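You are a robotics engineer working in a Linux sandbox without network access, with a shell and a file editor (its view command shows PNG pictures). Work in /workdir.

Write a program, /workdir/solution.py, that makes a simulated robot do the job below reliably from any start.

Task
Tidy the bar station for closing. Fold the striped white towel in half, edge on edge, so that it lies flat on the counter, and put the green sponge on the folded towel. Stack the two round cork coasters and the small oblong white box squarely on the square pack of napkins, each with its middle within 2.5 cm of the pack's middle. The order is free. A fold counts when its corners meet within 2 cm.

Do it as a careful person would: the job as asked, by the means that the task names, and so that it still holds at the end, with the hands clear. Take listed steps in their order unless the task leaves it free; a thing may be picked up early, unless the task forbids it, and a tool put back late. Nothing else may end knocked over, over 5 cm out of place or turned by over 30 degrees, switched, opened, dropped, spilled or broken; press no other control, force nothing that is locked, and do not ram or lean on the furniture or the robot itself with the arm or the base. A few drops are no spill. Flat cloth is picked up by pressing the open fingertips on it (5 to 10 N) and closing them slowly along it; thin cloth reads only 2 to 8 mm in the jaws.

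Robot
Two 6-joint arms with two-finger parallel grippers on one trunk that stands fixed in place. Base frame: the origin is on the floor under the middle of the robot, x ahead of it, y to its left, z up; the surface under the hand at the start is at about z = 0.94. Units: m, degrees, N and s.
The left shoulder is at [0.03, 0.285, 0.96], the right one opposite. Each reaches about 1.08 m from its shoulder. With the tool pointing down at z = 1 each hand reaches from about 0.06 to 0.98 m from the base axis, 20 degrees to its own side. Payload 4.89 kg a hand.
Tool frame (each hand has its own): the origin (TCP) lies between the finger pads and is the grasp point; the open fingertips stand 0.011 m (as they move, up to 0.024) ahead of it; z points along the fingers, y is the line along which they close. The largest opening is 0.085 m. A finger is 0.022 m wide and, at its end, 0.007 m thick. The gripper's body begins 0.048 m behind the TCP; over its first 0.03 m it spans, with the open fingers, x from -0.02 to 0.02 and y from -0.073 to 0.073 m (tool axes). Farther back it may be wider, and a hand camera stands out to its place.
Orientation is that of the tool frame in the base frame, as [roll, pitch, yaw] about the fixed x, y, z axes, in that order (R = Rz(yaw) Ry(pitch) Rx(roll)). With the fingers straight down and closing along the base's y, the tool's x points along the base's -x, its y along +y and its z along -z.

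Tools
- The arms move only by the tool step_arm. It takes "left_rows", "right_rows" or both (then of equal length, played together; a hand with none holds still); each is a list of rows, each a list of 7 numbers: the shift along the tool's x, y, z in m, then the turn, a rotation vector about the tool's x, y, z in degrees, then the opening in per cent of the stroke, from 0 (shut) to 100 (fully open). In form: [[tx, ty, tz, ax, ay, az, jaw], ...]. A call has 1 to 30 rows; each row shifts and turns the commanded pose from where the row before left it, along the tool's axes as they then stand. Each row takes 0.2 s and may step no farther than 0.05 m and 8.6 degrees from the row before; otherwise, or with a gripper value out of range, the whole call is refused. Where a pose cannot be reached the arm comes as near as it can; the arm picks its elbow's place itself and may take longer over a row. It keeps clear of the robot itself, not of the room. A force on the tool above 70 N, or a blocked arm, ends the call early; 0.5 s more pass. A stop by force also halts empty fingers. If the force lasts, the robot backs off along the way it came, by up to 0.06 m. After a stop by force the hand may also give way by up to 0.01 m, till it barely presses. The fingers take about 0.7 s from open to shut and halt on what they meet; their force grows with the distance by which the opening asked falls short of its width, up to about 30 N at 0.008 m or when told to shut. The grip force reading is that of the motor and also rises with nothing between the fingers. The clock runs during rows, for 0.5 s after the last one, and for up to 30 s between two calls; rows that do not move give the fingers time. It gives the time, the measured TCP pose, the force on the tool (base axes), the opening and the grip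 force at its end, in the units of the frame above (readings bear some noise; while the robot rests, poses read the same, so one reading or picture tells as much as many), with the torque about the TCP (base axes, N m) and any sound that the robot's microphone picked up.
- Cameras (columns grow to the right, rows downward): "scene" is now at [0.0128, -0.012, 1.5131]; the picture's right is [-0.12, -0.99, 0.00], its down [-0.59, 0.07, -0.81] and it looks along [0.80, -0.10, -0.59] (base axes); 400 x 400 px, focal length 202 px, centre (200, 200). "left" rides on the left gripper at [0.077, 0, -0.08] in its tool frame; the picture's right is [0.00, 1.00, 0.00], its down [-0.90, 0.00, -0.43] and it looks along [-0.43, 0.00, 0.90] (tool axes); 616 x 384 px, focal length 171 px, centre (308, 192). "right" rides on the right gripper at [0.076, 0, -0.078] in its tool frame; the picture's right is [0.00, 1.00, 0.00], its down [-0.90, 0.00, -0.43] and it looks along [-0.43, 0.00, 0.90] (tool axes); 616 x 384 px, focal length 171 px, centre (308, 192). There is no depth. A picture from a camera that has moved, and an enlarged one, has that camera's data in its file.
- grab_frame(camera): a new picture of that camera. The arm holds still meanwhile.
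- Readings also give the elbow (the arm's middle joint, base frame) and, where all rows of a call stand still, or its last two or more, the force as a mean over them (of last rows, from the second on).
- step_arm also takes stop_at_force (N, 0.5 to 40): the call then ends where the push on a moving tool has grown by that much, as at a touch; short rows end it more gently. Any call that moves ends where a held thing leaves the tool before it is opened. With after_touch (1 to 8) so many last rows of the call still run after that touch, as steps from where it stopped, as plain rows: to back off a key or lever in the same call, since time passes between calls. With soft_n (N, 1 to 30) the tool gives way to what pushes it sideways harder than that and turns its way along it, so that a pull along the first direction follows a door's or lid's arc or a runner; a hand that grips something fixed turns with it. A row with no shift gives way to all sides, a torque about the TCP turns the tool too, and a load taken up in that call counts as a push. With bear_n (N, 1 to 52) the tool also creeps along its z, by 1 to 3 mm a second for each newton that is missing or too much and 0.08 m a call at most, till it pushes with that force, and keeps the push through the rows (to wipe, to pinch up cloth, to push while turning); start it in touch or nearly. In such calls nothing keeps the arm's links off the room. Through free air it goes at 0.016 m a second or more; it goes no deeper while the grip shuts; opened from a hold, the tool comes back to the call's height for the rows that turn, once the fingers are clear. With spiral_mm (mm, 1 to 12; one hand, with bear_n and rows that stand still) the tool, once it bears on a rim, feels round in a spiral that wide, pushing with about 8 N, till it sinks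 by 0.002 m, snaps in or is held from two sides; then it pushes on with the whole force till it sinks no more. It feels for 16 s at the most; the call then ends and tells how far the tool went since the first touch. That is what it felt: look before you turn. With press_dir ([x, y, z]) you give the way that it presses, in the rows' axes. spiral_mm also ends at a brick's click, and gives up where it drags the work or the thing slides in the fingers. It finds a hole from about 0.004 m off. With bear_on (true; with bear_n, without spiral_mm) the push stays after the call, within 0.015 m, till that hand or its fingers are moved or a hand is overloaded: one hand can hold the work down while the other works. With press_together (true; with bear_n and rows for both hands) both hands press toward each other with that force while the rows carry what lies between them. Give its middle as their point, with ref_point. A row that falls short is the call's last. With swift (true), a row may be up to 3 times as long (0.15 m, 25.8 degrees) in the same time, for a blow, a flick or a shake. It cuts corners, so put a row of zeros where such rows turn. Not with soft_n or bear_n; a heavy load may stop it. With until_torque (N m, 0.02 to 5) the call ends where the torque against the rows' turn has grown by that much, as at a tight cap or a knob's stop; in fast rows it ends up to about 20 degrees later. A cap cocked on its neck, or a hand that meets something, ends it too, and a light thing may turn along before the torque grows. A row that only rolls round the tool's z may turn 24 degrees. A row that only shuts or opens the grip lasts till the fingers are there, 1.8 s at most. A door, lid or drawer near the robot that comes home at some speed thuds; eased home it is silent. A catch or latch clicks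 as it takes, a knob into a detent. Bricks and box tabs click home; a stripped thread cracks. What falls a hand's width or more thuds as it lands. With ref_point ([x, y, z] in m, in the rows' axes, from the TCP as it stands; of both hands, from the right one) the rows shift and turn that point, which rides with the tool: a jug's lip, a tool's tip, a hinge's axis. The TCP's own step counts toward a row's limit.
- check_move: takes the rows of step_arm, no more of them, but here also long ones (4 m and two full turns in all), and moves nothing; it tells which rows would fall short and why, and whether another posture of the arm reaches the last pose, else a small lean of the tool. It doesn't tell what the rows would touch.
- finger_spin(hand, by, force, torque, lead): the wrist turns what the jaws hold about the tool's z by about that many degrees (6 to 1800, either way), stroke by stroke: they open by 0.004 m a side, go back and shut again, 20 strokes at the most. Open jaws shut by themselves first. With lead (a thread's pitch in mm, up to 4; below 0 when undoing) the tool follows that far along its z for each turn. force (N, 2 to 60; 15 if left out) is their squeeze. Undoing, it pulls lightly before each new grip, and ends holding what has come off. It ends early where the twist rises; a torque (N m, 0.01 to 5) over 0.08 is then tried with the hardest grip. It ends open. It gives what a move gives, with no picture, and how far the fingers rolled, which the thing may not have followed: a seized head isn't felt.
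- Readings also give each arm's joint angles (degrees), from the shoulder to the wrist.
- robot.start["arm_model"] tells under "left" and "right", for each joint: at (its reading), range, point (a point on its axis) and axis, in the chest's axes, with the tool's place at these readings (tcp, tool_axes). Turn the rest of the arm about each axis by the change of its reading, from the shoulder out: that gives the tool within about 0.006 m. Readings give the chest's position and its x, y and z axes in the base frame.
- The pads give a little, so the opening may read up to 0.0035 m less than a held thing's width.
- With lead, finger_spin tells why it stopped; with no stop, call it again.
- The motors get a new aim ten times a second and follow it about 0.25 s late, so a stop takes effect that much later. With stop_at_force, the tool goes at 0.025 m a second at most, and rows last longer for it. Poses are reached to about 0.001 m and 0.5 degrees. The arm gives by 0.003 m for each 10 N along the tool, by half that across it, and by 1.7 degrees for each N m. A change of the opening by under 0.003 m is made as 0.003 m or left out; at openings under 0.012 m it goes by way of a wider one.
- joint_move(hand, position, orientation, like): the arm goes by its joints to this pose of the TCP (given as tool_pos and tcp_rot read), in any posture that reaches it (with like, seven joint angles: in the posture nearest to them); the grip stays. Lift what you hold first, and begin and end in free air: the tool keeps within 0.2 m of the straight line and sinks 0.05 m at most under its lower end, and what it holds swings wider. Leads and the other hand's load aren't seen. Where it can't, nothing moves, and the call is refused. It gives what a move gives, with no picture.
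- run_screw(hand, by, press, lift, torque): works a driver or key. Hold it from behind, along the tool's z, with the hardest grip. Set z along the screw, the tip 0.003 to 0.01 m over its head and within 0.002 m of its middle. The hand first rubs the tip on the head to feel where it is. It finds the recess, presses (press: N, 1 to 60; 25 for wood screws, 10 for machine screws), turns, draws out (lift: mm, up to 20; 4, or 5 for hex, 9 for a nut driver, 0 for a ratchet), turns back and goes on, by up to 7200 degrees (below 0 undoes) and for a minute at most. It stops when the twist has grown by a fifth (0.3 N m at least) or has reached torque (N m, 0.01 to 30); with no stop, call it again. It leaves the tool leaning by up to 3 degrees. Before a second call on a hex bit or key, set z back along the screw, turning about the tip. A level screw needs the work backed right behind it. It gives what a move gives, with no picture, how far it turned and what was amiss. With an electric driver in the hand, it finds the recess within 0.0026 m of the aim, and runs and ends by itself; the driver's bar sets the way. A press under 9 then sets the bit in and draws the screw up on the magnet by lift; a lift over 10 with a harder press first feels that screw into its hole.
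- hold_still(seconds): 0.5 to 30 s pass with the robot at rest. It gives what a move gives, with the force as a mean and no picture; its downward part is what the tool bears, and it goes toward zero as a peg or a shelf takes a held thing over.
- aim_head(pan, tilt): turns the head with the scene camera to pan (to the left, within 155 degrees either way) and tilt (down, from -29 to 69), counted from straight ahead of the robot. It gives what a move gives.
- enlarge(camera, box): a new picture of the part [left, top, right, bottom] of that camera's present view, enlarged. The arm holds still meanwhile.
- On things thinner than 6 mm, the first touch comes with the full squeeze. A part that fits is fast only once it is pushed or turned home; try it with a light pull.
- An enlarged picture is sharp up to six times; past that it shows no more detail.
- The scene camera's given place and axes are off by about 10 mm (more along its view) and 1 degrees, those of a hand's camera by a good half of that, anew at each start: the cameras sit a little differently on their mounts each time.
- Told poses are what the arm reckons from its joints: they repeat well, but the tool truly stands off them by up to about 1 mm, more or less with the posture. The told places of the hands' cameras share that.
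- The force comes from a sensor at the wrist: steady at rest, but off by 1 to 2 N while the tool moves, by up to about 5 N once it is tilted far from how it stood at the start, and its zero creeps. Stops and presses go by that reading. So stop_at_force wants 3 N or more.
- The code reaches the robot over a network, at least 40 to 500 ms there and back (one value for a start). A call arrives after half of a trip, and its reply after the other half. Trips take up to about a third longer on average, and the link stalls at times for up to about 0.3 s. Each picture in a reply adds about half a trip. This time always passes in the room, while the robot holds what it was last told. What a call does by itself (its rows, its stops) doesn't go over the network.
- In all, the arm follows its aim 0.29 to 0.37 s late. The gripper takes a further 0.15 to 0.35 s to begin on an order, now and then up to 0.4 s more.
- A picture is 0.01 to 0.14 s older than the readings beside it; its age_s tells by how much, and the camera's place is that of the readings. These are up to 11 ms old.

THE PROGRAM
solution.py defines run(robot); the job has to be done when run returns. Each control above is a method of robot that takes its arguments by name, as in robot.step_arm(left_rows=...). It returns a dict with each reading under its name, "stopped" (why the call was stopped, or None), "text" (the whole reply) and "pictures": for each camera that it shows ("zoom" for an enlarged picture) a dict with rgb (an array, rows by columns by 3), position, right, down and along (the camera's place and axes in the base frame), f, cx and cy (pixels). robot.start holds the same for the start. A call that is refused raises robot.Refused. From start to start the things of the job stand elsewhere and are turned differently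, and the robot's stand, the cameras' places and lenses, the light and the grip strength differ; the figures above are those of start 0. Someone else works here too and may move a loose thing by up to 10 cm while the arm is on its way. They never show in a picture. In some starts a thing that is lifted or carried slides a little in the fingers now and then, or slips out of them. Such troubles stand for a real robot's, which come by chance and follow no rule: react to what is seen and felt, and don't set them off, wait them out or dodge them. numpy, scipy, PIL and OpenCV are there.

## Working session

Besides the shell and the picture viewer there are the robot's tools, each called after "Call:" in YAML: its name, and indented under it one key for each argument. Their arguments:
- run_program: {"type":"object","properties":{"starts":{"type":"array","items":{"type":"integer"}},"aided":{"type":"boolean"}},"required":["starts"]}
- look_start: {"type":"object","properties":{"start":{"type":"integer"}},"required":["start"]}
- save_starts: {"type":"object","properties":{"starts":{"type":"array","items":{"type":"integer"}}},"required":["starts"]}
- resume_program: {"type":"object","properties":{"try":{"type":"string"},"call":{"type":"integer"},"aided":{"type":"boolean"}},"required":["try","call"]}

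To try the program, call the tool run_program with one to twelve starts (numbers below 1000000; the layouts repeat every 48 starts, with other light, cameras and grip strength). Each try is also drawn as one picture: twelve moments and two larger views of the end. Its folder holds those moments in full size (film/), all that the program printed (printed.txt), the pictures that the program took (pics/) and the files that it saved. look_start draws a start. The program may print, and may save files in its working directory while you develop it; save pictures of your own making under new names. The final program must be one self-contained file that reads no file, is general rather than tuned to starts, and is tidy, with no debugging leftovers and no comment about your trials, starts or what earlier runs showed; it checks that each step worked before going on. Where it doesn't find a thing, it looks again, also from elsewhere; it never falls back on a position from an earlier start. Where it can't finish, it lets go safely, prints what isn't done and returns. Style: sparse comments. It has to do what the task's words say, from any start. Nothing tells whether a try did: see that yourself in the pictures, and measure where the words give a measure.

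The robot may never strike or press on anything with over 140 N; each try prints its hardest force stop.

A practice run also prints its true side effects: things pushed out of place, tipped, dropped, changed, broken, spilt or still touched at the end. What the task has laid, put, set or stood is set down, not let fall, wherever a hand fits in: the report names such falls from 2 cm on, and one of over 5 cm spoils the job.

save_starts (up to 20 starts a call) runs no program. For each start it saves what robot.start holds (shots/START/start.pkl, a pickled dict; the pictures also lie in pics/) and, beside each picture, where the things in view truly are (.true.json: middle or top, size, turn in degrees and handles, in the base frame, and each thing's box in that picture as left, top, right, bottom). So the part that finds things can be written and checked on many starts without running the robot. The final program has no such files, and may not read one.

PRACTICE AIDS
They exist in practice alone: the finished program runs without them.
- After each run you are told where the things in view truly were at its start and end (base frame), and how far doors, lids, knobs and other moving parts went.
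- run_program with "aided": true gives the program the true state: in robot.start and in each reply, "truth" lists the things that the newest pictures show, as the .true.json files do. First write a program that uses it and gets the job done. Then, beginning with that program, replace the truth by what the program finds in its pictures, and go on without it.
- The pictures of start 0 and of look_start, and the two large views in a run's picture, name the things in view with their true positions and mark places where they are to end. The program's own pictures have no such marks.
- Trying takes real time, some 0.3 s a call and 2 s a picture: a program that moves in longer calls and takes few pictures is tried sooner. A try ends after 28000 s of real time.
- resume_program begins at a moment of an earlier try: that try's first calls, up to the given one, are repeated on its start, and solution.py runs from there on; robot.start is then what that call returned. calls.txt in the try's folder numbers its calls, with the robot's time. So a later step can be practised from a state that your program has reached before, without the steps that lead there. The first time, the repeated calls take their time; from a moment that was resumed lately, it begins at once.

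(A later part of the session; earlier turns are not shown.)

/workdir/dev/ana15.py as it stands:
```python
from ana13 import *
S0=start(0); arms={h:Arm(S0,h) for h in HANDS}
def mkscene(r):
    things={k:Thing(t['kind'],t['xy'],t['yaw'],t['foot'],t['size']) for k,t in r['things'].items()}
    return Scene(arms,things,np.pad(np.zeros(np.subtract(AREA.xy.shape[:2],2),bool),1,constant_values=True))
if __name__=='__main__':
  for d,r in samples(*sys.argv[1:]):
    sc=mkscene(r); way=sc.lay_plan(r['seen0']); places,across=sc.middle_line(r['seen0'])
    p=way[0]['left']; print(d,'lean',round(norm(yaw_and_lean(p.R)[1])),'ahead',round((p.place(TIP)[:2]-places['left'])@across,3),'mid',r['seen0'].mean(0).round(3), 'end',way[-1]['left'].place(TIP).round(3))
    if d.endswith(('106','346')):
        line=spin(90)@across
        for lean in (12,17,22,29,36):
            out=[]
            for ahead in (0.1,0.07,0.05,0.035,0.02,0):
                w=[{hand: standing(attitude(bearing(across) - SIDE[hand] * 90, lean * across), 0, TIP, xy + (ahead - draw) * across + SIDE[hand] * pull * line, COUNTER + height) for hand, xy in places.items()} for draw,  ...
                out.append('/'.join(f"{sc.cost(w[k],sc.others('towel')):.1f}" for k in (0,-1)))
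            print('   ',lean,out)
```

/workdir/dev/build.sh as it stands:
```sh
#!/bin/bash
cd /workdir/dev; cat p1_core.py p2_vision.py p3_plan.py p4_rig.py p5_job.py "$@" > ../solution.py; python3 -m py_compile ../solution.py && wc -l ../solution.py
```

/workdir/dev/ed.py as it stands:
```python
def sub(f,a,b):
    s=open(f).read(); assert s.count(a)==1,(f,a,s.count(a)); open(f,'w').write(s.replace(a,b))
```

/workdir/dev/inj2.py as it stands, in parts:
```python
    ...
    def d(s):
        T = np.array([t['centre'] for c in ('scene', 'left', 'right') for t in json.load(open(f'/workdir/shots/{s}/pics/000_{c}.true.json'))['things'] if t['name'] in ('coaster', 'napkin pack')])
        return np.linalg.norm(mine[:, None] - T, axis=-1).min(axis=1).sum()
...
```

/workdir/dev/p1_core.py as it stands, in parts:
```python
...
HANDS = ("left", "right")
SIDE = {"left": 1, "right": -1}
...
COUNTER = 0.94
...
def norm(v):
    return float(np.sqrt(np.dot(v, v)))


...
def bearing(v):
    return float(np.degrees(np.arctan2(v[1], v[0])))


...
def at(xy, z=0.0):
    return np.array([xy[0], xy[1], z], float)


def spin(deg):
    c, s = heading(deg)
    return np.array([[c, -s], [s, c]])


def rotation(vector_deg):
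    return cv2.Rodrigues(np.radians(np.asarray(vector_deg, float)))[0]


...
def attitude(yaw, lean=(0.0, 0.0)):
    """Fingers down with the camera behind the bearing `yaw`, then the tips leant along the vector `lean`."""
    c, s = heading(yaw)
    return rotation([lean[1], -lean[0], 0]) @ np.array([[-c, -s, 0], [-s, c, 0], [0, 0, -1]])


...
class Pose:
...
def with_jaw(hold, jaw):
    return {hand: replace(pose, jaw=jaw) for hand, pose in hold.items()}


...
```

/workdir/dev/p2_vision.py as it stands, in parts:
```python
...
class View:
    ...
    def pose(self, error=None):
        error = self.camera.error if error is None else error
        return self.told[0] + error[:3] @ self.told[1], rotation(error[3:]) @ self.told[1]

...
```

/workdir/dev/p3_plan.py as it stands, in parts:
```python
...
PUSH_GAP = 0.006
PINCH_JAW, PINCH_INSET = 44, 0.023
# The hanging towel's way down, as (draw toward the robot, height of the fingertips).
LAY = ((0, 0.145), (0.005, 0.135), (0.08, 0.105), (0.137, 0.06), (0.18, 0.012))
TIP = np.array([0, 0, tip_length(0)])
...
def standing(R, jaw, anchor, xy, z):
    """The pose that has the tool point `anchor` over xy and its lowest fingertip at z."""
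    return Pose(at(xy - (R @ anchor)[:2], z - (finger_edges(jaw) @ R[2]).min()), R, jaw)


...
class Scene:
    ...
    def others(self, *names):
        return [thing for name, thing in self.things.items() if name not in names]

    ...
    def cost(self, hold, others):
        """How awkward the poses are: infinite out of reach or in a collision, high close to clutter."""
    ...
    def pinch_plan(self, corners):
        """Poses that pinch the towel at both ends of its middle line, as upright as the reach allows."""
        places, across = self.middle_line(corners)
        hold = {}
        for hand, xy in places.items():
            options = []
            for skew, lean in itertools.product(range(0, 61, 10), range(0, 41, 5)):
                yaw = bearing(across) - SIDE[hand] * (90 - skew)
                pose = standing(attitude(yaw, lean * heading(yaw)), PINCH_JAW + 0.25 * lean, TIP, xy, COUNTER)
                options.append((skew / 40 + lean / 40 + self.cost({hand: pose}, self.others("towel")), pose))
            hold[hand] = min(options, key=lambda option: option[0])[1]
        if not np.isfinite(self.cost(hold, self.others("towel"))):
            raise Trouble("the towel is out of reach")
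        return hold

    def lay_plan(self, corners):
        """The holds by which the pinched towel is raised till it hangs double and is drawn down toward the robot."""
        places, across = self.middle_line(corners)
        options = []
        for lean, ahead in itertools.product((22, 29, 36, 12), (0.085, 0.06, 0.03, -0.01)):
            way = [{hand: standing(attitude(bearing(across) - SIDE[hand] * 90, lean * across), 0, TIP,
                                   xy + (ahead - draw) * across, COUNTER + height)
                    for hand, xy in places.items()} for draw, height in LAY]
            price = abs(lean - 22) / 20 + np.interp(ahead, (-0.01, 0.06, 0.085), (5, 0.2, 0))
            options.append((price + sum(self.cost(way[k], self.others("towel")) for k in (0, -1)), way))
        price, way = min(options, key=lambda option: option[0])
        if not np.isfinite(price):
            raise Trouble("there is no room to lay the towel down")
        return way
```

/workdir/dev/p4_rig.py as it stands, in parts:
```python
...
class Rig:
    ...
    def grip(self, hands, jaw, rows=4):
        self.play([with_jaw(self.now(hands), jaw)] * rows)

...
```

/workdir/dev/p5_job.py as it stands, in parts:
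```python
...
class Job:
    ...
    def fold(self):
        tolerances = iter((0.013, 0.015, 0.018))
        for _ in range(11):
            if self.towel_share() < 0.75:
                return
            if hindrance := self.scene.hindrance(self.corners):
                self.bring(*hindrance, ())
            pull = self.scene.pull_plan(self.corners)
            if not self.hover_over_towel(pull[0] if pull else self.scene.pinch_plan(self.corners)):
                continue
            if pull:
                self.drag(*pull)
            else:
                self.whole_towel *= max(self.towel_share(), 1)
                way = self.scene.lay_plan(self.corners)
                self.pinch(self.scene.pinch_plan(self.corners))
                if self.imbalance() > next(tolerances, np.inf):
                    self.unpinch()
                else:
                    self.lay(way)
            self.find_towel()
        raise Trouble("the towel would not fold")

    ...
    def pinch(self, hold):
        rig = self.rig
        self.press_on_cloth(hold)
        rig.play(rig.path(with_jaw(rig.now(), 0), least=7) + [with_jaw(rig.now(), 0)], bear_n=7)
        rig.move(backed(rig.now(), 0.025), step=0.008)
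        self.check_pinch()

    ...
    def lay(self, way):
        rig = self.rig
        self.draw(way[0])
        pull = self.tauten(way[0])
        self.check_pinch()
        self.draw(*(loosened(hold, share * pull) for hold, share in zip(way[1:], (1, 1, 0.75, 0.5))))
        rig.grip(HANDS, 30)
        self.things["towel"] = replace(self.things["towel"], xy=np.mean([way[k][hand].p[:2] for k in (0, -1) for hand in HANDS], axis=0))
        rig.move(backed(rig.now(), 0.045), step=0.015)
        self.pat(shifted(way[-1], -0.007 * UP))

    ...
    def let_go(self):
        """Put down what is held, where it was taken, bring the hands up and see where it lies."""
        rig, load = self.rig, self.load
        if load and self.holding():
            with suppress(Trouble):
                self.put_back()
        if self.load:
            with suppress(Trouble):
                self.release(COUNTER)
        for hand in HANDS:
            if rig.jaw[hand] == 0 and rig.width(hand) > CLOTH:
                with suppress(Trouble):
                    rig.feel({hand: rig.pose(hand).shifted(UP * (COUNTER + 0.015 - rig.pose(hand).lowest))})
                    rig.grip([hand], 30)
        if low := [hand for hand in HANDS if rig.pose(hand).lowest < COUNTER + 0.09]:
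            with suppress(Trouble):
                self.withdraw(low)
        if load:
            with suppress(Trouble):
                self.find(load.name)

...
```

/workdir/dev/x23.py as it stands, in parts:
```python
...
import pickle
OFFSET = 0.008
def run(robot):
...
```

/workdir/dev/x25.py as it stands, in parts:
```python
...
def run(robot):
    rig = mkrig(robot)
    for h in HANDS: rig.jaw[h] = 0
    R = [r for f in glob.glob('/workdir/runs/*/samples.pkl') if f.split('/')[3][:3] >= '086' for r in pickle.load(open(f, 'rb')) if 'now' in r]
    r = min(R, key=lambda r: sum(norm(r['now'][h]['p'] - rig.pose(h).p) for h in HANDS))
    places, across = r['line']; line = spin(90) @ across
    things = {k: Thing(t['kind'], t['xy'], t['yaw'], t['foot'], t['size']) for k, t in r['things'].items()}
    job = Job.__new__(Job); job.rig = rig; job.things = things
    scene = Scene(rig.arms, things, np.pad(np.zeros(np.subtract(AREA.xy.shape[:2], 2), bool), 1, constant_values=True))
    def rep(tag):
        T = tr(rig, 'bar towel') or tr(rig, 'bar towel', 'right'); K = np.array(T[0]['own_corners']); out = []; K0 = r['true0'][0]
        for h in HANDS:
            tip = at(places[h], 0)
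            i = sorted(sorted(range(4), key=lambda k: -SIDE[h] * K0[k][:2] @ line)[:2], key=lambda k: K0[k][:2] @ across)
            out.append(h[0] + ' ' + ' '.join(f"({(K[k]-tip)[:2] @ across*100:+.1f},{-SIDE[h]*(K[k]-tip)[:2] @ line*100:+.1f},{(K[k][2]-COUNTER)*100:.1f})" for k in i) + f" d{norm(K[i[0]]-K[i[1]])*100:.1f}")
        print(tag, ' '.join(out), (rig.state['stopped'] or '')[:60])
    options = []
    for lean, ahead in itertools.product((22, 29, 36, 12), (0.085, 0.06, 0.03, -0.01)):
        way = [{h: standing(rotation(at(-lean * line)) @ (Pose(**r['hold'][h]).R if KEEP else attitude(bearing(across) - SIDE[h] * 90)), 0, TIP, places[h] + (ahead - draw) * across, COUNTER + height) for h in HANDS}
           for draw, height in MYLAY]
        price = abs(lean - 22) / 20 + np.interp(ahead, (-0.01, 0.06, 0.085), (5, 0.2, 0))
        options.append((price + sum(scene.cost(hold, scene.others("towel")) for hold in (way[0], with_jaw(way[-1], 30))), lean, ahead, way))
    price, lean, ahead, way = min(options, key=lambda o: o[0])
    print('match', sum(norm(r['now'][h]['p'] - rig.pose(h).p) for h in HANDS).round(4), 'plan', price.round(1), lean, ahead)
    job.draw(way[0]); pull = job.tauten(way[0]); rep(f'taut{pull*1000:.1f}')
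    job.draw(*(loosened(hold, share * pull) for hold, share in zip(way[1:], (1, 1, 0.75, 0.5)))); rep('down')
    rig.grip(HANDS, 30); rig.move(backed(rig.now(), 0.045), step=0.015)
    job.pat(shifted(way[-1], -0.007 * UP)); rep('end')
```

Call:
resume_program:
  try: "092_start346"
  call: 54
  aided: true

```text
start 346: the program crashed; ended at 123 s after 0 calls; force stops 0; side effects: bar towel is still touched; picture: runs/101_start346/film.png
truly, at the start (base frame, m): bar towel middle [0.956, -0.131, 0.941], its own corners [[0.81, 0.026, 0.941], [0.808, -0.275, 0.941], [1.092, -0.283, 0.941], [1.094, 0.018, 0.943]], 100% lying open; mixing counter top [0.74, 0.7, 0.94], turned -90.0 degrees; coaster middle [0.843, 0.165, 0.943], turned -18.0 degrees; napkin pack middle [0.688, -0.043, 0.96], turned 73.0 degrees; coaster middle [1.015, 0.386, 0.943], turned -85.0 degrees; cocktail pick box middle [0.422, 0.024, 0.955], turned -90.0 degrees; sponge middle [0.672, -0.265, 0.956]; rinser plate middle [0.805, 0.388, 0.963], slid to -0.0 (shut 0.0, open 0.006)
truly, at the end (base frame, m): bar towel middle [0.897, -0.001, 0.946], its own corners [[0.781, 0.159, 0.941], [0.771, -0.143, 0.941], [1.009, -0.154, 0.941], [1.012, 0.148, 0.943]], 85% lying open; mixing counter top [0.74, 0.7, 0.94], turned -90.0 degrees; coaster middle [0.659, 0.149, 0.943], turned -18.0 degrees; napkin pack middle [0.688, -0.043, 0.96], turned 73.0 degrees; coaster middle [1.015, 0.386, 0.943], turned -85.0 degrees; cocktail pick box middle [0.422, 0.024, 0.955], turned -90.0 degrees; sponge middle [0.672, -0.265, 0.956]; rinser plate middle [0.805, 0.388, 0.963], slid to -0.0 (shut 0.0, open 0.006)
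truly, parts that move: rinser plate slides from 0 (shut) to 6 (open) mm: -0 at the start, -0 to -0 on the way, -0 at the end
Traceback (most recent call last):
  File "solution.py", line 1604, in run
    print('match', sum(norm(r['now'][h]['p'] - rig.pose(h).p) for h in HANDS).round(4), 'plan', price.round(1), lean, ahead)
                   ^^^^^^^^^^^^^^^^^^^^^^^^^^^^^^^^^^^^^^^^^^^^^^^^^^^^^^^^^^^^^^^^
AttributeError: 'float' object has no attribute 'round'
```

Call:
resume_program:
  try: "095_start231"
  call: 56
  aided: true

```text
start 231: the program crashed; ended at 121 s after 0 calls; force stops 0; side effects: bar towel is still touched; picture: runs/102_start231/film.png
truly, at the start (base frame, m): bar towel middle [0.956, -0.131, 0.941], its own corners [[0.81, 0.026, 0.941], [0.808, -0.275, 0.941], [1.092, -0.283, 0.941], [1.094, 0.018, 0.943]], 100% lying open; mixing counter top [0.74, 0.7, 0.94], turned -90.0 degrees; coaster middle [0.901, 0.165, 0.943], turned 3.0 degrees; napkin pack middle [0.718, 0.151, 0.96], turned -111.0 degrees; coaster middle [1.06, 0.327, 0.943], turned 112.0 degrees; cocktail pick box middle [0.424, 0.021, 0.955], turned -90.0 degrees; sponge middle [0.56, 0.006, 0.956]; rinser plate middle [0.805, 0.388, 0.963], slid to -0.0 (shut 0.0, open 0.006); small shaker tin middle [0.725, 0.625, 1.183], turned -90.0 degrees; shaker tin middle [0.725, 0.625, 1.05], turned -90.0 degrees
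truly, at the end (base frame, m): bar towel middle [0.84, -0.078, 0.946], its own corners [[0.735, 0.091, 0.941], [0.702, -0.209, 0.941], [0.939, -0.238, 0.941], [0.967, 0.062, 0.943]], 85% lying open; mixing counter top [0.74, 0.7, 0.94], turned -90.0 degrees; coaster middle [0.901, 0.165, 0.943], turned 3.0 degrees; napkin pack middle [0.718, 0.151, 0.96], turned -111.0 degrees; coaster middle [1.06, 0.327, 0.943], turned 112.0 degrees; cocktail pick box middle [0.424, 0.021, 0.955], turned -90.0 degrees; sponge middle [0.56, 0.006, 0.956]; rinser plate middle [0.805, 0.388, 0.963], slid to -0.0 (shut 0.0, open 0.006)
truly, parts that move: rinser plate slides from 0 (shut) to 6 (open) mm: -0 at the start, -0 to -0 on the way, -0 at the end
Traceback (most recent call last):
  File "solution.py", line 1604, in run
    print('match', sum(norm(r['now'][h]['p'] - rig.pose(h).p) for h in HANDS).round(4), 'plan', price.round(1), lean, ahead)
                   ^^^^^^^^^^^^^^^^^^^^^^^^^^^^^^^^^^^^^^^^^^^^^^^^^^^^^^^^^^^^^^^^
AttributeError: 'float' object has no attribute 'round'
```

```bash
cd /workdir/dev; python3 - <<'EOF'
from ed import sub
sub('x25.py',"""sum(norm(r['now'][h]['p'] - rig.pose(h).p) for h in HANDS).round(4), 'plan', price.round(1)""","""round(sum(norm(r['now'][h]['p'] - rig.pose(h).p) for h in HANDS), 4), 'plan', round(price, 1)""")
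EOF
./build.sh x_base.py x25.py
```

```text
1608 ../solution.py
```

Call:
resume_program:
  try: "095_start106"
  call: 73
  aided: true

```text
start 106: the program ran to its end; ended at 173 s after 11 calls; force stops 0; side effects: none; picture: runs/103_start106/film.png
truly, at the start (base frame, m): bar towel middle [0.956, -0.131, 0.941], its own corners [[0.81, 0.026, 0.941], [0.808, -0.275, 0.941], [1.092, -0.283, 0.941], [1.094, 0.018, 0.943]], 100% lying open; mixing counter top [0.74, 0.7, 0.94], turned -90.0 degrees; coaster middle [0.843, 0.165, 0.943], turned -18.0 degrees; napkin pack middle [0.688, -0.043, 0.96], turned 73.0 degrees; coaster middle [1.015, 0.386, 0.943], turned -85.0 degrees; cocktail pick box middle [0.422, 0.024, 0.955], turned -90.0 degrees; sponge middle [0.672, -0.265, 0.956]
truly, at the end (base frame, m): bar towel middle [0.851, 0.021, 0.942], its own corners [[0.925, 0.176, 0.941], [0.91, -0.125, 0.941], [0.912, -0.135, 0.942], [0.93, 0.166, 0.943]], 52% lying open; coaster middle [0.659, 0.15, 0.943], turned -17.0 degrees; napkin pack middle [0.688, -0.043, 0.96], turned 73.0 degrees; cocktail pick box middle [0.422, 0.024, 0.955], turned -90.0 degrees; sponge middle [0.672, -0.265, 0.956]; rinser plate middle [0.805, 0.388, 0.963], slid to -0.0 (shut 0.0, open 0.006)
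truly, parts that move: rinser plate slides from 0 (shut) to 6 (open) mm: -0 at the start, -0 to -0 on the way, -0 at the end
match 0.0009 plan 0.9 29 0.085
taut1.5 l (+7.5,-3.2,3.3) (+10.4,-1.6,3.6) d3.3 r (+8.4,-1.4,2.4) (+9.0,-1.9,2.7) d0.8 
down l (+0.9,-3.4,0.1) (+1.2,-2.3,0.3) d1.1 r (+2.2,-1.4,0.1) (+2.5,-2.4,0.2) d1.0 
end l (+1.0,-3.5,0.1) (+1.6,-2.5,0.3) d1.1 r (+2.3,-1.2,0.1) (+2.6,-2.2,0.2) d1.0
```

Call:
resume_program:
  try: "086_start106"
  call: 54
  aided: true

```text
start 106: the program ran to its end; ended at 131 s after 11 calls; force stops 0; side effects: none; picture: runs/104_start106/film.png
truly, at the start (base frame, m): bar towel middle [0.956, -0.131, 0.941], its own corners [[0.81, 0.026, 0.941], [0.808, -0.275, 0.941], [1.092, -0.283, 0.941], [1.094, 0.018, 0.943]], 100% lying open; mixing counter top [0.74, 0.7, 0.94], turned -90.0 degrees; coaster middle [0.843, 0.165, 0.943], turned -18.0 degrees; napkin pack middle [0.688, -0.043, 0.96], turned 73.0 degrees; coaster middle [1.015, 0.386, 0.943], turned -85.0 degrees; cocktail pick box middle [0.422, 0.024, 0.955], turned -90.0 degrees; sponge middle [0.672, -0.265, 0.956]
truly, at the end (base frame, m): bar towel middle [0.848, 0.012, 0.943], its own corners [[0.915, 0.167, 0.941], [0.916, -0.135, 0.941], [0.92, -0.136, 0.943], [0.914, 0.165, 0.945]], 51% lying open; coaster middle [0.659, 0.148, 0.943], turned -17.0 degrees; napkin pack middle [0.688, -0.043, 0.96], turned 73.0 degrees; cocktail pick box middle [0.422, 0.024, 0.955], turned -90.0 degrees; sponge middle [0.672, -0.265, 0.956]; rinser plate middle [0.805, 0.388, 0.963], slid to -0.0 (shut 0.0, open 0.006)
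truly, parts that move: rinser plate slides from 0 (shut) to 6 (open) mm: -0 at the start, -0 to -0 on the way, -0 at the end
match 0.0004 plan 0.9 29 0.085
taut1.5 l (+7.0,-2.8,2.6) (+9.8,-2.4,3.7) d3.0 r (+9.0,-2.1,2.3) (+9.2,-1.8,2.6) d0.5 
down l (+1.1,-3.0,0.1) (+1.0,-2.7,0.5) d0.5 r (+2.3,-1.9,0.1) (+2.6,-2.0,0.3) d0.4 
end l (+1.1,-3.0,0.1) (+1.0,-2.7,0.5) d0.5 r (+2.3,-1.9,0.1) (+2.7,-2.0,0.3) d0.5
```

Call:
resume_program:
  try: "092_start106"
  call: 54
  aided: true

```text
start 106: the program ran to its end; ended at 134 s after 11 calls; force stops 0; side effects: none; picture: runs/105_start106/film.png
truly, at the start (base frame, m): bar towel middle [0.956, -0.131, 0.941], its own corners [[0.81, 0.026, 0.941], [0.808, -0.275, 0.941], [1.092, -0.283, 0.941], [1.094, 0.018, 0.943]], 100% lying open; mixing counter top [0.74, 0.7, 0.94], turned -90.0 degrees; coaster middle [0.843, 0.165, 0.943], turned -18.0 degrees; napkin pack middle [0.688, -0.043, 0.96], turned 73.0 degrees; coaster middle [1.015, 0.386, 0.943], turned -85.0 degrees; cocktail pick box middle [0.422, 0.024, 0.955], turned -90.0 degrees; sponge middle [0.672, -0.265, 0.956]
truly, at the end (base frame, m): bar towel middle [0.847, 0.014, 0.942], its own corners [[0.903, 0.173, 0.941], [0.915, -0.129, 0.941], [0.922, -0.136, 0.943], [0.919, 0.166, 0.943]], 53% lying open; coaster middle [0.659, 0.15, 0.943], turned -18.0 degrees; napkin pack middle [0.688, -0.043, 0.96], turned 73.0 degrees; cocktail pick box middle [0.422, 0.024, 0.955], turned -90.0 degrees; sponge middle [0.672, -0.265, 0.956]; rinser plate middle [0.805, 0.388, 0.963], slid to -0.0 (shut 0.0, open 0.006)
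truly, parts that move: rinser plate slides from 0 (shut) to 6 (open) mm: -0 at the start, -0 to -0 on the way, -0 at the end
match 0.0007 plan 0.9 29 0.085
taut1.5 l (+7.0,-2.7,2.7) (+10.1,-2.4,3.4) d3.1 r (+9.0,-2.0,2.3) (+9.2,-2.2,2.5) d0.3 
down l (+0.6,-3.0,0.1) (+2.1,-2.4,0.3) d1.7 r (+2.0,-1.8,0.1) (+2.5,-2.4,0.3) d0.8 
end l (+0.2,-3.4,0.1) (+1.8,-2.8,0.3) d1.8 r (+2.3,-1.4,0.1) (+3.0,-2.1,0.3) d1.0
```

Call:
resume_program:
  try: "092_start346"
  call: 54
  aided: true

```text
start 346: the program ran to its end; ended at 146 s after 11 calls; force stops 0; side effects: none; picture: runs/106_start346/film.png
truly, at the start (base frame, m): bar towel middle [0.956, -0.131, 0.941], its own corners [[0.81, 0.026, 0.941], [0.808, -0.275, 0.941], [1.092, -0.283, 0.941], [1.094, 0.018, 0.943]], 100% lying open; mixing counter top [0.74, 0.7, 0.94], turned -90.0 degrees; coaster middle [0.843, 0.165, 0.943], turned -18.0 degrees; napkin pack middle [0.688, -0.043, 0.96], turned 73.0 degrees; coaster middle [1.015, 0.386, 0.943], turned -85.0 degrees; cocktail pick box middle [0.422, 0.024, 0.955], turned -90.0 degrees; sponge middle [0.672, -0.265, 0.956]; rinser plate middle [0.805, 0.388, 0.963], slid to -0.0 (shut 0.0, open 0.006)
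truly, at the end (base frame, m): bar towel middle [0.851, -0.006, 0.942], its own corners [[0.921, 0.149, 0.941], [0.914, -0.153, 0.941], [0.918, -0.157, 0.943], [0.921, 0.144, 0.945]], 53% lying open; coaster middle [0.659, 0.149, 0.943], turned -18.0 degrees; napkin pack middle [0.688, -0.043, 0.96], turned 73.0 degrees; cocktail pick box middle [0.422, 0.024, 0.955], turned -90.0 degrees; sponge middle [0.672, -0.265, 0.956]; rinser plate middle [0.805, 0.388, 0.963], slid to -0.0 (shut 0.0, open 0.006)
truly, parts that move: rinser plate slides from 0 (shut) to 6 (open) mm: -0 at the start, -0 to -0 on the way, -0 at the end
match 0.0005 plan 0.9 29 0.085
taut1.5 l (+8.9,-2.6,2.4) (+10.1,-2.1,3.0) d1.5 r (+9.0,-1.9,2.3) (+9.5,-2.2,2.6) d0.7 
down l (+2.4,-2.8,0.1) (+2.4,-2.4,0.5) d0.6 r (+2.7,-1.8,0.1) (+2.9,-2.2,0.3) d0.5 
end l (+2.3,-2.2,0.1) (+2.3,-1.7,0.5) d0.6 r (+2.5,-2.4,0.1) (+2.9,-2.8,0.3) d0.6
```

Call:
resume_program:
  try: "095_start231"
  call: 56
  aided: true

```text
start 231: the program ran to its end; ended at 143 s after 11 calls; force stops 0; side effects: none; picture: runs/107_start231/film.png
truly, at the start (base frame, m): bar towel middle [0.956, -0.131, 0.941], its own corners [[0.81, 0.026, 0.941], [0.808, -0.275, 0.941], [1.092, -0.283, 0.941], [1.094, 0.018, 0.943]], 100% lying open; mixing counter top [0.74, 0.7, 0.94], turned -90.0 degrees; coaster middle [0.901, 0.165, 0.943], turned 3.0 degrees; napkin pack middle [0.718, 0.151, 0.96], turned -111.0 degrees; coaster middle [1.06, 0.327, 0.943], turned 112.0 degrees; cocktail pick box middle [0.424, 0.021, 0.955], turned -90.0 degrees; sponge middle [0.56, 0.006, 0.956]; rinser plate middle [0.805, 0.388, 0.963], slid to -0.0 (shut 0.0, open 0.006); small shaker tin middle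 [0.725, 0.625, 1.183], turned -90.0 degrees; shaker tin middle [0.725, 0.625, 1.05], turned -90.0 degrees
truly, at the end (base frame, m): bar towel middle [0.789, -0.07, 0.942], its own corners [[0.866, 0.082, 0.941], [0.843, -0.219, 0.941], [0.845, -0.227, 0.943], [0.877, 0.073, 0.943]], 54% lying open; coaster middle [0.901, 0.165, 0.943], turned 3.0 degrees; napkin pack middle [0.718, 0.151, 0.96], turned -111.0 degrees; cocktail pick box middle [0.424, 0.021, 0.955], turned -90.0 degrees; sponge middle [0.56, 0.006, 0.956]; rinser plate middle [0.805, 0.388, 0.963], slid to -0.0 (shut 0.0, open 0.006)
truly, parts that move: rinser plate slides from 0 (shut) to 6 (open) mm: -0 at the start, -0 to -0 on the way, -0 at the end
match 0.0003 plan 2.6 29 0.085
taut1.5 l (+7.9,-2.8,3.1) (+10.0,-1.9,3.1) d2.3 r (+8.6,-2.2,2.3) (+9.0,-2.7,2.6) d0.8 
down l (+1.1,-3.0,0.1) (+2.3,-2.2,0.3) d1.5 r (+2.3,-2.0,0.1) (+2.7,-2.7,0.3) d0.9 
end l (+1.1,-3.1,0.1) (+2.3,-2.3,0.3) d1.4 r (+2.3,-1.9,0.1) (+2.6,-2.7,0.3) d0.8
```

```bash
cd /workdir/dev; sed -i 's/^MYLAY = .*/MYLAY = ((0, 0.145), (0.002, 0.128), (0.017, 0.108), (0.088, 0.097), (0.137, 0.06), (0.18, 0.012))/; s/(1, 1, 0.75, 0.5)/(1, 1, 1, 0.75, 0.5)/' x25.py; ./build.sh x_base.py x25.py
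```

```text
1608 ../solution.py
```

Call:
resume_program:
  try: "092_start106"
  call: 54
  aided: true

```text
start 106: the program ran to its end; ended at 134 s after 11 calls; force stops 0; side effects: none; picture: runs/108_start106/film.png
truly, at the start (base frame, m): bar towel middle [0.956, -0.131, 0.941], its own corners [[0.81, 0.026, 0.941], [0.808, -0.275, 0.941], [1.092, -0.283, 0.941], [1.094, 0.018, 0.943]], 100% lying open; mixing counter top [0.74, 0.7, 0.94], turned -90.0 degrees; coaster middle [0.843, 0.165, 0.943], turned -18.0 degrees; napkin pack middle [0.688, -0.043, 0.96], turned 73.0 degrees; coaster middle [1.015, 0.386, 0.943], turned -85.0 degrees; cocktail pick box middle [0.422, 0.024, 0.955], turned -90.0 degrees; sponge middle [0.672, -0.265, 0.956]
truly, at the end (base frame, m): bar towel middle [0.842, 0.009, 0.943], its own corners [[0.899, 0.167, 0.941], [0.911, -0.135, 0.941], [0.916, -0.141, 0.943], [0.912, 0.16, 0.943]], 53% lying open; coaster middle [0.659, 0.15, 0.943], turned -18.0 degrees; napkin pack middle [0.688, -0.043, 0.96], turned 73.0 degrees; cocktail pick box middle [0.422, 0.024, 0.955], turned -90.0 degrees; sponge middle [0.672, -0.265, 0.956]; rinser plate middle [0.805, 0.388, 0.963], slid to -0.0 (shut 0.0, open 0.006)
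truly, parts that move: rinser plate slides from 0 (shut) to 6 (open) mm: -0 at the start, -0 to -0 on the way, -0 at the end
match 0.0007 plan 0.9 29 0.085
taut1.5 l (+7.0,-2.7,2.7) (+10.1,-2.4,3.4) d3.1 r (+9.0,-2.0,2.3) (+9.2,-2.2,2.5) d0.3 
down l (+0.6,-2.9,0.1) (+2.0,-2.4,0.3) d1.5 r (+1.9,-1.9,0.1) (+2.4,-2.4,0.3) d0.7 
end l (-0.2,-2.8,0.1) (+1.2,-2.2,0.3) d1.5 r (+1.9,-2.0,0.1) (+2.5,-2.6,0.3) d0.8
```

Call:
resume_program:
  try: "095_start231"
  call: 56
  aided: true

```text
start 231: the program ran to its end; ended at 143 s after 11 calls; force stops 0; side effects: none; picture: runs/109_start231/film.png
truly, at the start (base frame, m): bar towel middle [0.956, -0.131, 0.941], its own corners [[0.81, 0.026, 0.941], [0.808, -0.275, 0.941], [1.092, -0.283, 0.941], [1.094, 0.018, 0.943]], 100% lying open; mixing counter top [0.74, 0.7, 0.94], turned -90.0 degrees; coaster middle [0.901, 0.165, 0.943], turned 3.0 degrees; napkin pack middle [0.718, 0.151, 0.96], turned -111.0 degrees; coaster middle [1.06, 0.327, 0.943], turned 112.0 degrees; cocktail pick box middle [0.424, 0.021, 0.955], turned -90.0 degrees; sponge middle [0.56, 0.006, 0.956]; rinser plate middle [0.805, 0.388, 0.963], slid to -0.0 (shut 0.0, open 0.006); small shaker tin middle [0.725, 0.625, 1.183], turned -90.0 degrees; shaker tin middle [0.725, 0.625, 1.05], turned -90.0 degrees
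truly, at the end (base frame, m): bar towel middle [0.789, -0.07, 0.942], its own corners [[0.867, 0.081, 0.941], [0.844, -0.22, 0.941], [0.846, -0.226, 0.943], [0.874, 0.074, 0.943]], 53% lying open; coaster middle [0.901, 0.165, 0.943], turned 3.0 degrees; napkin pack middle [0.718, 0.151, 0.96], turned -111.0 degrees; cocktail pick box middle [0.424, 0.021, 0.955], turned -90.0 degrees; sponge middle [0.56, 0.006, 0.956]; rinser plate middle [0.805, 0.388, 0.963], slid to -0.0 (shut 0.0, open 0.006)
truly, parts that move: rinser plate slides from 0 (shut) to 6 (open) mm: -0 at the start, -0 to -0 on the way, -0 at the end
match 0.0003 plan 2.6 29 0.085
taut1.5 l (+8.1,-2.7,3.2) (+10.0,-1.9,3.1) d2.1 r (+8.5,-2.2,2.4) (+8.9,-2.7,2.7) d0.8 
down l (+1.2,-2.9,0.1) (+2.0,-2.3,0.3) d1.1 r (+2.4,-2.1,0.1) (+2.7,-2.6,0.3) d0.7 
end l (+1.2,-3.0,0.1) (+2.0,-2.4,0.3) d1.0 r (+2.4,-2.0,0.1) (+2.7,-2.5,0.3) d0.7
```

Call:
resume_program:
  try: "095_start106"
  call: 73
  aided: true

```text
start 106: the program ran to its end; ended at 173 s after 11 calls; force stops 0; side effects: none; picture: runs/110_start106/film.png
truly, at the start (base frame, m): bar towel middle [0.956, -0.131, 0.941], its own corners [[0.81, 0.026, 0.941], [0.808, -0.275, 0.941], [1.092, -0.283, 0.941], [1.094, 0.018, 0.943]], 100% lying open; mixing counter top [0.74, 0.7, 0.94], turned -90.0 degrees; coaster middle [0.843, 0.165, 0.943], turned -18.0 degrees; napkin pack middle [0.688, -0.043, 0.96], turned 73.0 degrees; coaster middle [1.015, 0.386, 0.943], turned -85.0 degrees; cocktail pick box middle [0.422, 0.024, 0.955], turned -90.0 degrees; sponge middle [0.672, -0.265, 0.956]
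truly, at the end (base frame, m): bar towel middle [0.851, 0.021, 0.942], its own corners [[0.922, 0.178, 0.941], [0.912, -0.124, 0.941], [0.914, -0.135, 0.942], [0.929, 0.166, 0.943]], 53% lying open; coaster middle [0.659, 0.15, 0.943], turned -17.0 degrees; napkin pack middle [0.688, -0.043, 0.96], turned 73.0 degrees; cocktail pick box middle [0.422, 0.024, 0.955], turned -90.0 degrees; sponge middle [0.672, -0.265, 0.956]; rinser plate middle [0.805, 0.388, 0.963], slid to -0.0 (shut 0.0, open 0.006)
truly, parts that move: rinser plate slides from 0 (shut) to 6 (open) mm: -0 at the start, -0 to -0 on the way, -0 at the end
match 0.0009 plan 0.9 29 0.085
taut1.5 l (+7.5,-3.2,3.4) (+10.6,-1.6,3.9) d3.5 r (+8.4,-1.4,2.5) (+9.0,-1.9,2.8) d0.8 
down l (+0.6,-3.4,0.1) (+1.3,-2.4,0.3) d1.3 r (+2.4,-1.2,0.1) (+2.8,-2.3,0.2) d1.1 
end l (+0.7,-3.7,0.1) (+1.5,-2.5,0.3) d1.4 r (+2.5,-1.1,0.1) (+2.8,-2.2,0.2) d1.1
```

```bash
cd /workdir/dev; python3 - <<'EOF'
from ed import sub
sub('p3_plan.py',"LAY = ((0, 0.145), (0.005, 0.135), (0.08, 0.105), (0.137, 0.06), (0.18, 0.012))","LAY = ((0, 0.145), (0.002, 0.128), (0.017, 0.108), (0.088, 0.097), (0.137, 0.06), (0.18, 0.012))")
sub('p3_plan.py',"PINCH_JAW, PINCH_INSET = 44, 0.023","PINCH_JAW, LOOSE_JAW, PINCH_INSET = 44, 30, 0.023")
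sub('p3_plan.py','''    def lay_plan(self, corners):''','''    def lay_plan(self, corners, pinch):''')
sub('p3_plan.py','''            way = [{hand: standing(attitude(bearing(across) - SIDE[hand] * 90, lean * across), 0, TIP,
                                   xy + (ahead - draw) * across, COUNTER + height)
                    for hand, xy in places.items()} for draw, height in LAY]
''','''            tilt = rotation(at(-lean * spin(90) @ across))
            way = [{hand: standing(tilt @ pinch[hand].R, 0, TIP, xy + (ahead - draw) * across, COUNTER + height)
                    for hand, xy in places.items()} for draw, height in LAY]
''')
sub('p3_plan.py','''            options.append((price + sum(self.cost(way[k], self.others("towel")) for k in (0, -1)), way))''',
'''            options.append((price + sum(self.cost(hold, self.others("towel")) for hold in (way[0], with_jaw(way[-1], LOOSE_JAW))), way))''')
sub('p5_job.py','''                way = self.scene.lay_plan(self.corners)
                self.pinch(self.scene.pinch_plan(self.corners))
''','''                hold = self.scene.pinch_plan(self.corners)
                way = self.scene.lay_plan(self.corners, hold)
                self.pinch(hold)
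''')
sub('p5_job.py','(1, 1, 0.75, 0.5)','(1, 1, 1, 0.75, 0.5)')
sub('p5_job.py','''        rig.grip(HANDS, 30)
        self.things''','''        rig.grip(HANDS, LOOSE_JAW)
        self.things''')
sub('p5_job.py','rig.grip([hand], 30)','rig.grip([hand], LOOSE_JAW)')
sub('x23.py','OFFSET = 0.008','OFFSET = 0')
sub('ana15.py',"sc.lay_plan(r['seen0'])","sc.lay_plan(r['seen0'],{h:Pose(**p) for h,p in r['hold'].items()})")
sub('ana15.py',"if d.endswith(('106','346')):","if False:")
EOF
./build.sh; python3 ana15.py 092 095; cat lib.py | head -20
```

```text
1519 ../solution.py
092_start106 lean 31 ahead 0.085 mid [0.896 0.012] end [0.805 0.142 0.956]
092_start228 lean 22 ahead 0.085 mid [0.548 0.229] end [0.456 0.359 0.954]
092_start231 lean 29 ahead 0.085 mid [ 0.826 -0.093] end [0.733 0.036 0.954]
092_start24 lean 29 ahead 0.085 mid [ 0.836 -0.069] end [0.745 0.059 0.954]
092_start273 lean 12 ahead 0.085 mid [0.6   0.179] end [0.507 0.308 0.953]
092_start299 lean 22 ahead 0.085 mid [0.599 0.228] end [0.507 0.358 0.954]
092_start300 lean 22 ahead 0.085 mid [0.55  0.279] end [0.457 0.407 0.954]
092_start346 lean 31 ahead 0.085 mid [0.894 0.   ] end [0.802 0.131 0.956]
092_start48 lean 29 ahead 0.085 mid [ 0.835 -0.067] end [0.742 0.063 0.954]
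092_start51 lean 22 ahead 0.085 mid [0.549 0.13 ] end [0.457 0.257 0.954]
092_start73 lean 29 ahead 0.085 mid [ 0.804 -0.127] end [0.712 0.003 0.954]
092_start92 lean 29 ahead 0.085 mid [ 0.833 -0.069] end [0.742 0.062 0.954]
095_start106 lean 31 ahead 0.085 mid [0.897 0.011] end [0.805 0.14  0.956]
095_start106 lean 32 ahead 0.085 mid [0.9   0.016] end [0.817 0.151 0.957]
095_start228 lean 22 ahead 0.085 mid [0.547 0.228] end [0.456 0.358 0.954]
095_start228 lean 22 ahead 0.085 mid [0.544 0.23 ] end [0.468 0.369 0.954]
095_start231 lean 29 ahead 0.085 mid [ 0.835 -0.076] end [0.743 0.053 0.954]
095_start231 lean 29 ahead 0.085 mid [ 0.837 -0.073] end [0.757 0.063 0.954]
095_start24 lean 29 ahead 0.085 mid [ 0.836 -0.069] end [0.744 0.059 0.954]
095_start24 lean 29 ahead 0.085 mid [ 0.834 -0.067] end [0.752 0.068 0.954]
095_start273 lean 12 ahead 0.085 mid [0.6   0.179] end [0.507 0.308 0.953]
095_start273 lean 12 ahead 0.085 mid [0.589 0.174] end [0.504 0.308 0.953]
095_start273 lean 12 ahead 0.085 mid [0.588 0.178] end [0.505 0.313 0.953]
095_start299 lean 22 ahead 0.085 mid [0.599 0.228] end [0.507 0.358 0.954]
095_start299 lean 12 ahead 0.085 mid [0.588 0.224] end [0.499 0.355 0.953]
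095_start300 lean 22 ahead 0.085 mid [0.55  0.279] end [0.458 0.407 0.954]
095_start300 lean 22 ahead 0.085 mid [0.538 0.275] end [0.451 0.407 0.954]
095_start346 lean 31 ahead 0.085 mid [ 0.894 -0.001] end [0.803 0.129 0.956]
095_start346 lean 32 ahead 0.085 mid [0.892 0.004] end [0.808 0.14  0.957]
095_start346 lean 29 ahead 0.085 mid [0.883 0.005] end [0.8   0.141 0.955]
095_start48 lean 22 ahead 0.085 mid [ 0.835 -0.067] end [0.742 0.063 0.954]
095_start48 lean 29 ahead 0.085 mid [ 0.835 -0.069] end [0.756 0.069 0.954]
095_start51 lean 22 ahead 0.085 mid [0.549 0.129] end [0.457 0.257 0.954]
095_start51 lean 22 ahead 0.085 mid [0.541 0.128] end [0.452 0.257 0.954]
095_start73 lean 29 ahead 0.085 mid [ 0.804 -0.126] end [0.711 0.003 0.954]
095_start73 lean 29 ahead 0.085 mid [ 0.809 -0.121] end [0.73  0.016 0.954]
095_start92 lean 29 ahead 0.085 mid [ 0.833 -0.068] end [0.742 0.062 0.954]
095_start92 lean 29 ahead 0.085 mid [ 0.834 -0.066] end [0.749 0.069 0.954]
import pickle,glob,json,warnings,time
for f in ('p1_core','p2_vision','p3_plan','p4_rig','p5_job'): exec(compile(open(f'/workdir/dev/{f}.py').read(),f'/workdir/dev/{f}.py','exec'))
from truth import truth,start
np.set_printoptions(precision=4,suppress=True,linewidth=170)
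TN={'coaster':'coaster','napkin pack':'pack','cocktail pick box':'box','sponge':'sponge'}
def pose_of(st,h): return Pose(np.array(st[h+'_tool_pos']),Rotation.from_euler('xyz',st[h+'_tcp_rot'],degrees=True).as_matrix())
def mkviews(s,L):
    S=start(s); arms={h:Arm(S,h) for h in HANDS}; errors={h:Camera() for h in HANDS}; V=[]
    for l in L:
        h=l['hand']; v=View(l['pic'],errors[h]); P=pose_of(l['state'],h)
        for part in gripper_parts(min(100,l['state'][h+'_grip_width']/STROKE*100)): v.hide_hull(P.place(part))
        v.hide_balls(*arms[OTHER[h]].spheres(pose_of(l['state'],OTHER[h])))
        V.append(v)
    for c in errors.values(): c.balance([v for v in V if v.camera is c])
    return V,errors
def true_things(T):
    out=[]
    for t in T:
        if t['name'] in TN:
            k=TN[t['name']]
```

```bash
cd /workdir/dev; python3 - <<'EOF'
from ed import sub
sub('p3_plan.py','''            options.append((price + sum(self.cost(hold, self.others("towel")) for hold in (way[0], with_jaw(way[-1], LOOSE_JAW))), way))''',
'''            price += min(self.cost(with_jaw(way[-1], LOOSE_JAW), others), 3)
            options.append((price + self.cost(way[0], others) + self.cost(way[-1], others), way))''')
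sub('p3_plan.py','''        options = []
        for lean, ahead in itertools''','''        options, others = [], self.others("towel")
        for lean, ahead in itertools''')
EOF
./build.sh x23.py; python3 ana15.py 092
```

```text
1560 ../solution.py
092_start106 lean 31 ahead 0.085 mid [0.896 0.012] end [0.805 0.142 0.956]
092_start228 lean 22 ahead 0.085 mid [0.548 0.229] end [0.456 0.359 0.954]
092_start231 lean 29 ahead 0.085 mid [ 0.826 -0.093] end [0.733 0.036 0.954]
092_start24 lean 29 ahead 0.085 mid [ 0.836 -0.069] end [0.745 0.059 0.954]
092_start273 lean 12 ahead 0.085 mid [0.6   0.179] end [0.507 0.308 0.953]
092_start299 lean 22 ahead 0.085 mid [0.599 0.228] end [0.507 0.358 0.954]
092_start300 lean 22 ahead 0.085 mid [0.55  0.279] end [0.457 0.407 0.954]
092_start346 lean 31 ahead 0.085 mid [0.894 0.   ] end [0.802 0.131 0.956]
092_start48 lean 29 ahead 0.085 mid [ 0.835 -0.067] end [0.742 0.063 0.954]
092_start51 lean 22 ahead 0.085 mid [0.549 0.13 ] end [0.457 0.257 0.954]
092_start73 lean 29 ahead 0.085 mid [ 0.804 -0.127] end [0.712 0.003 0.954]
092_start92 lean 29 ahead 0.085 mid [ 0.833 -0.069] end [0.742 0.062 0.954]
```

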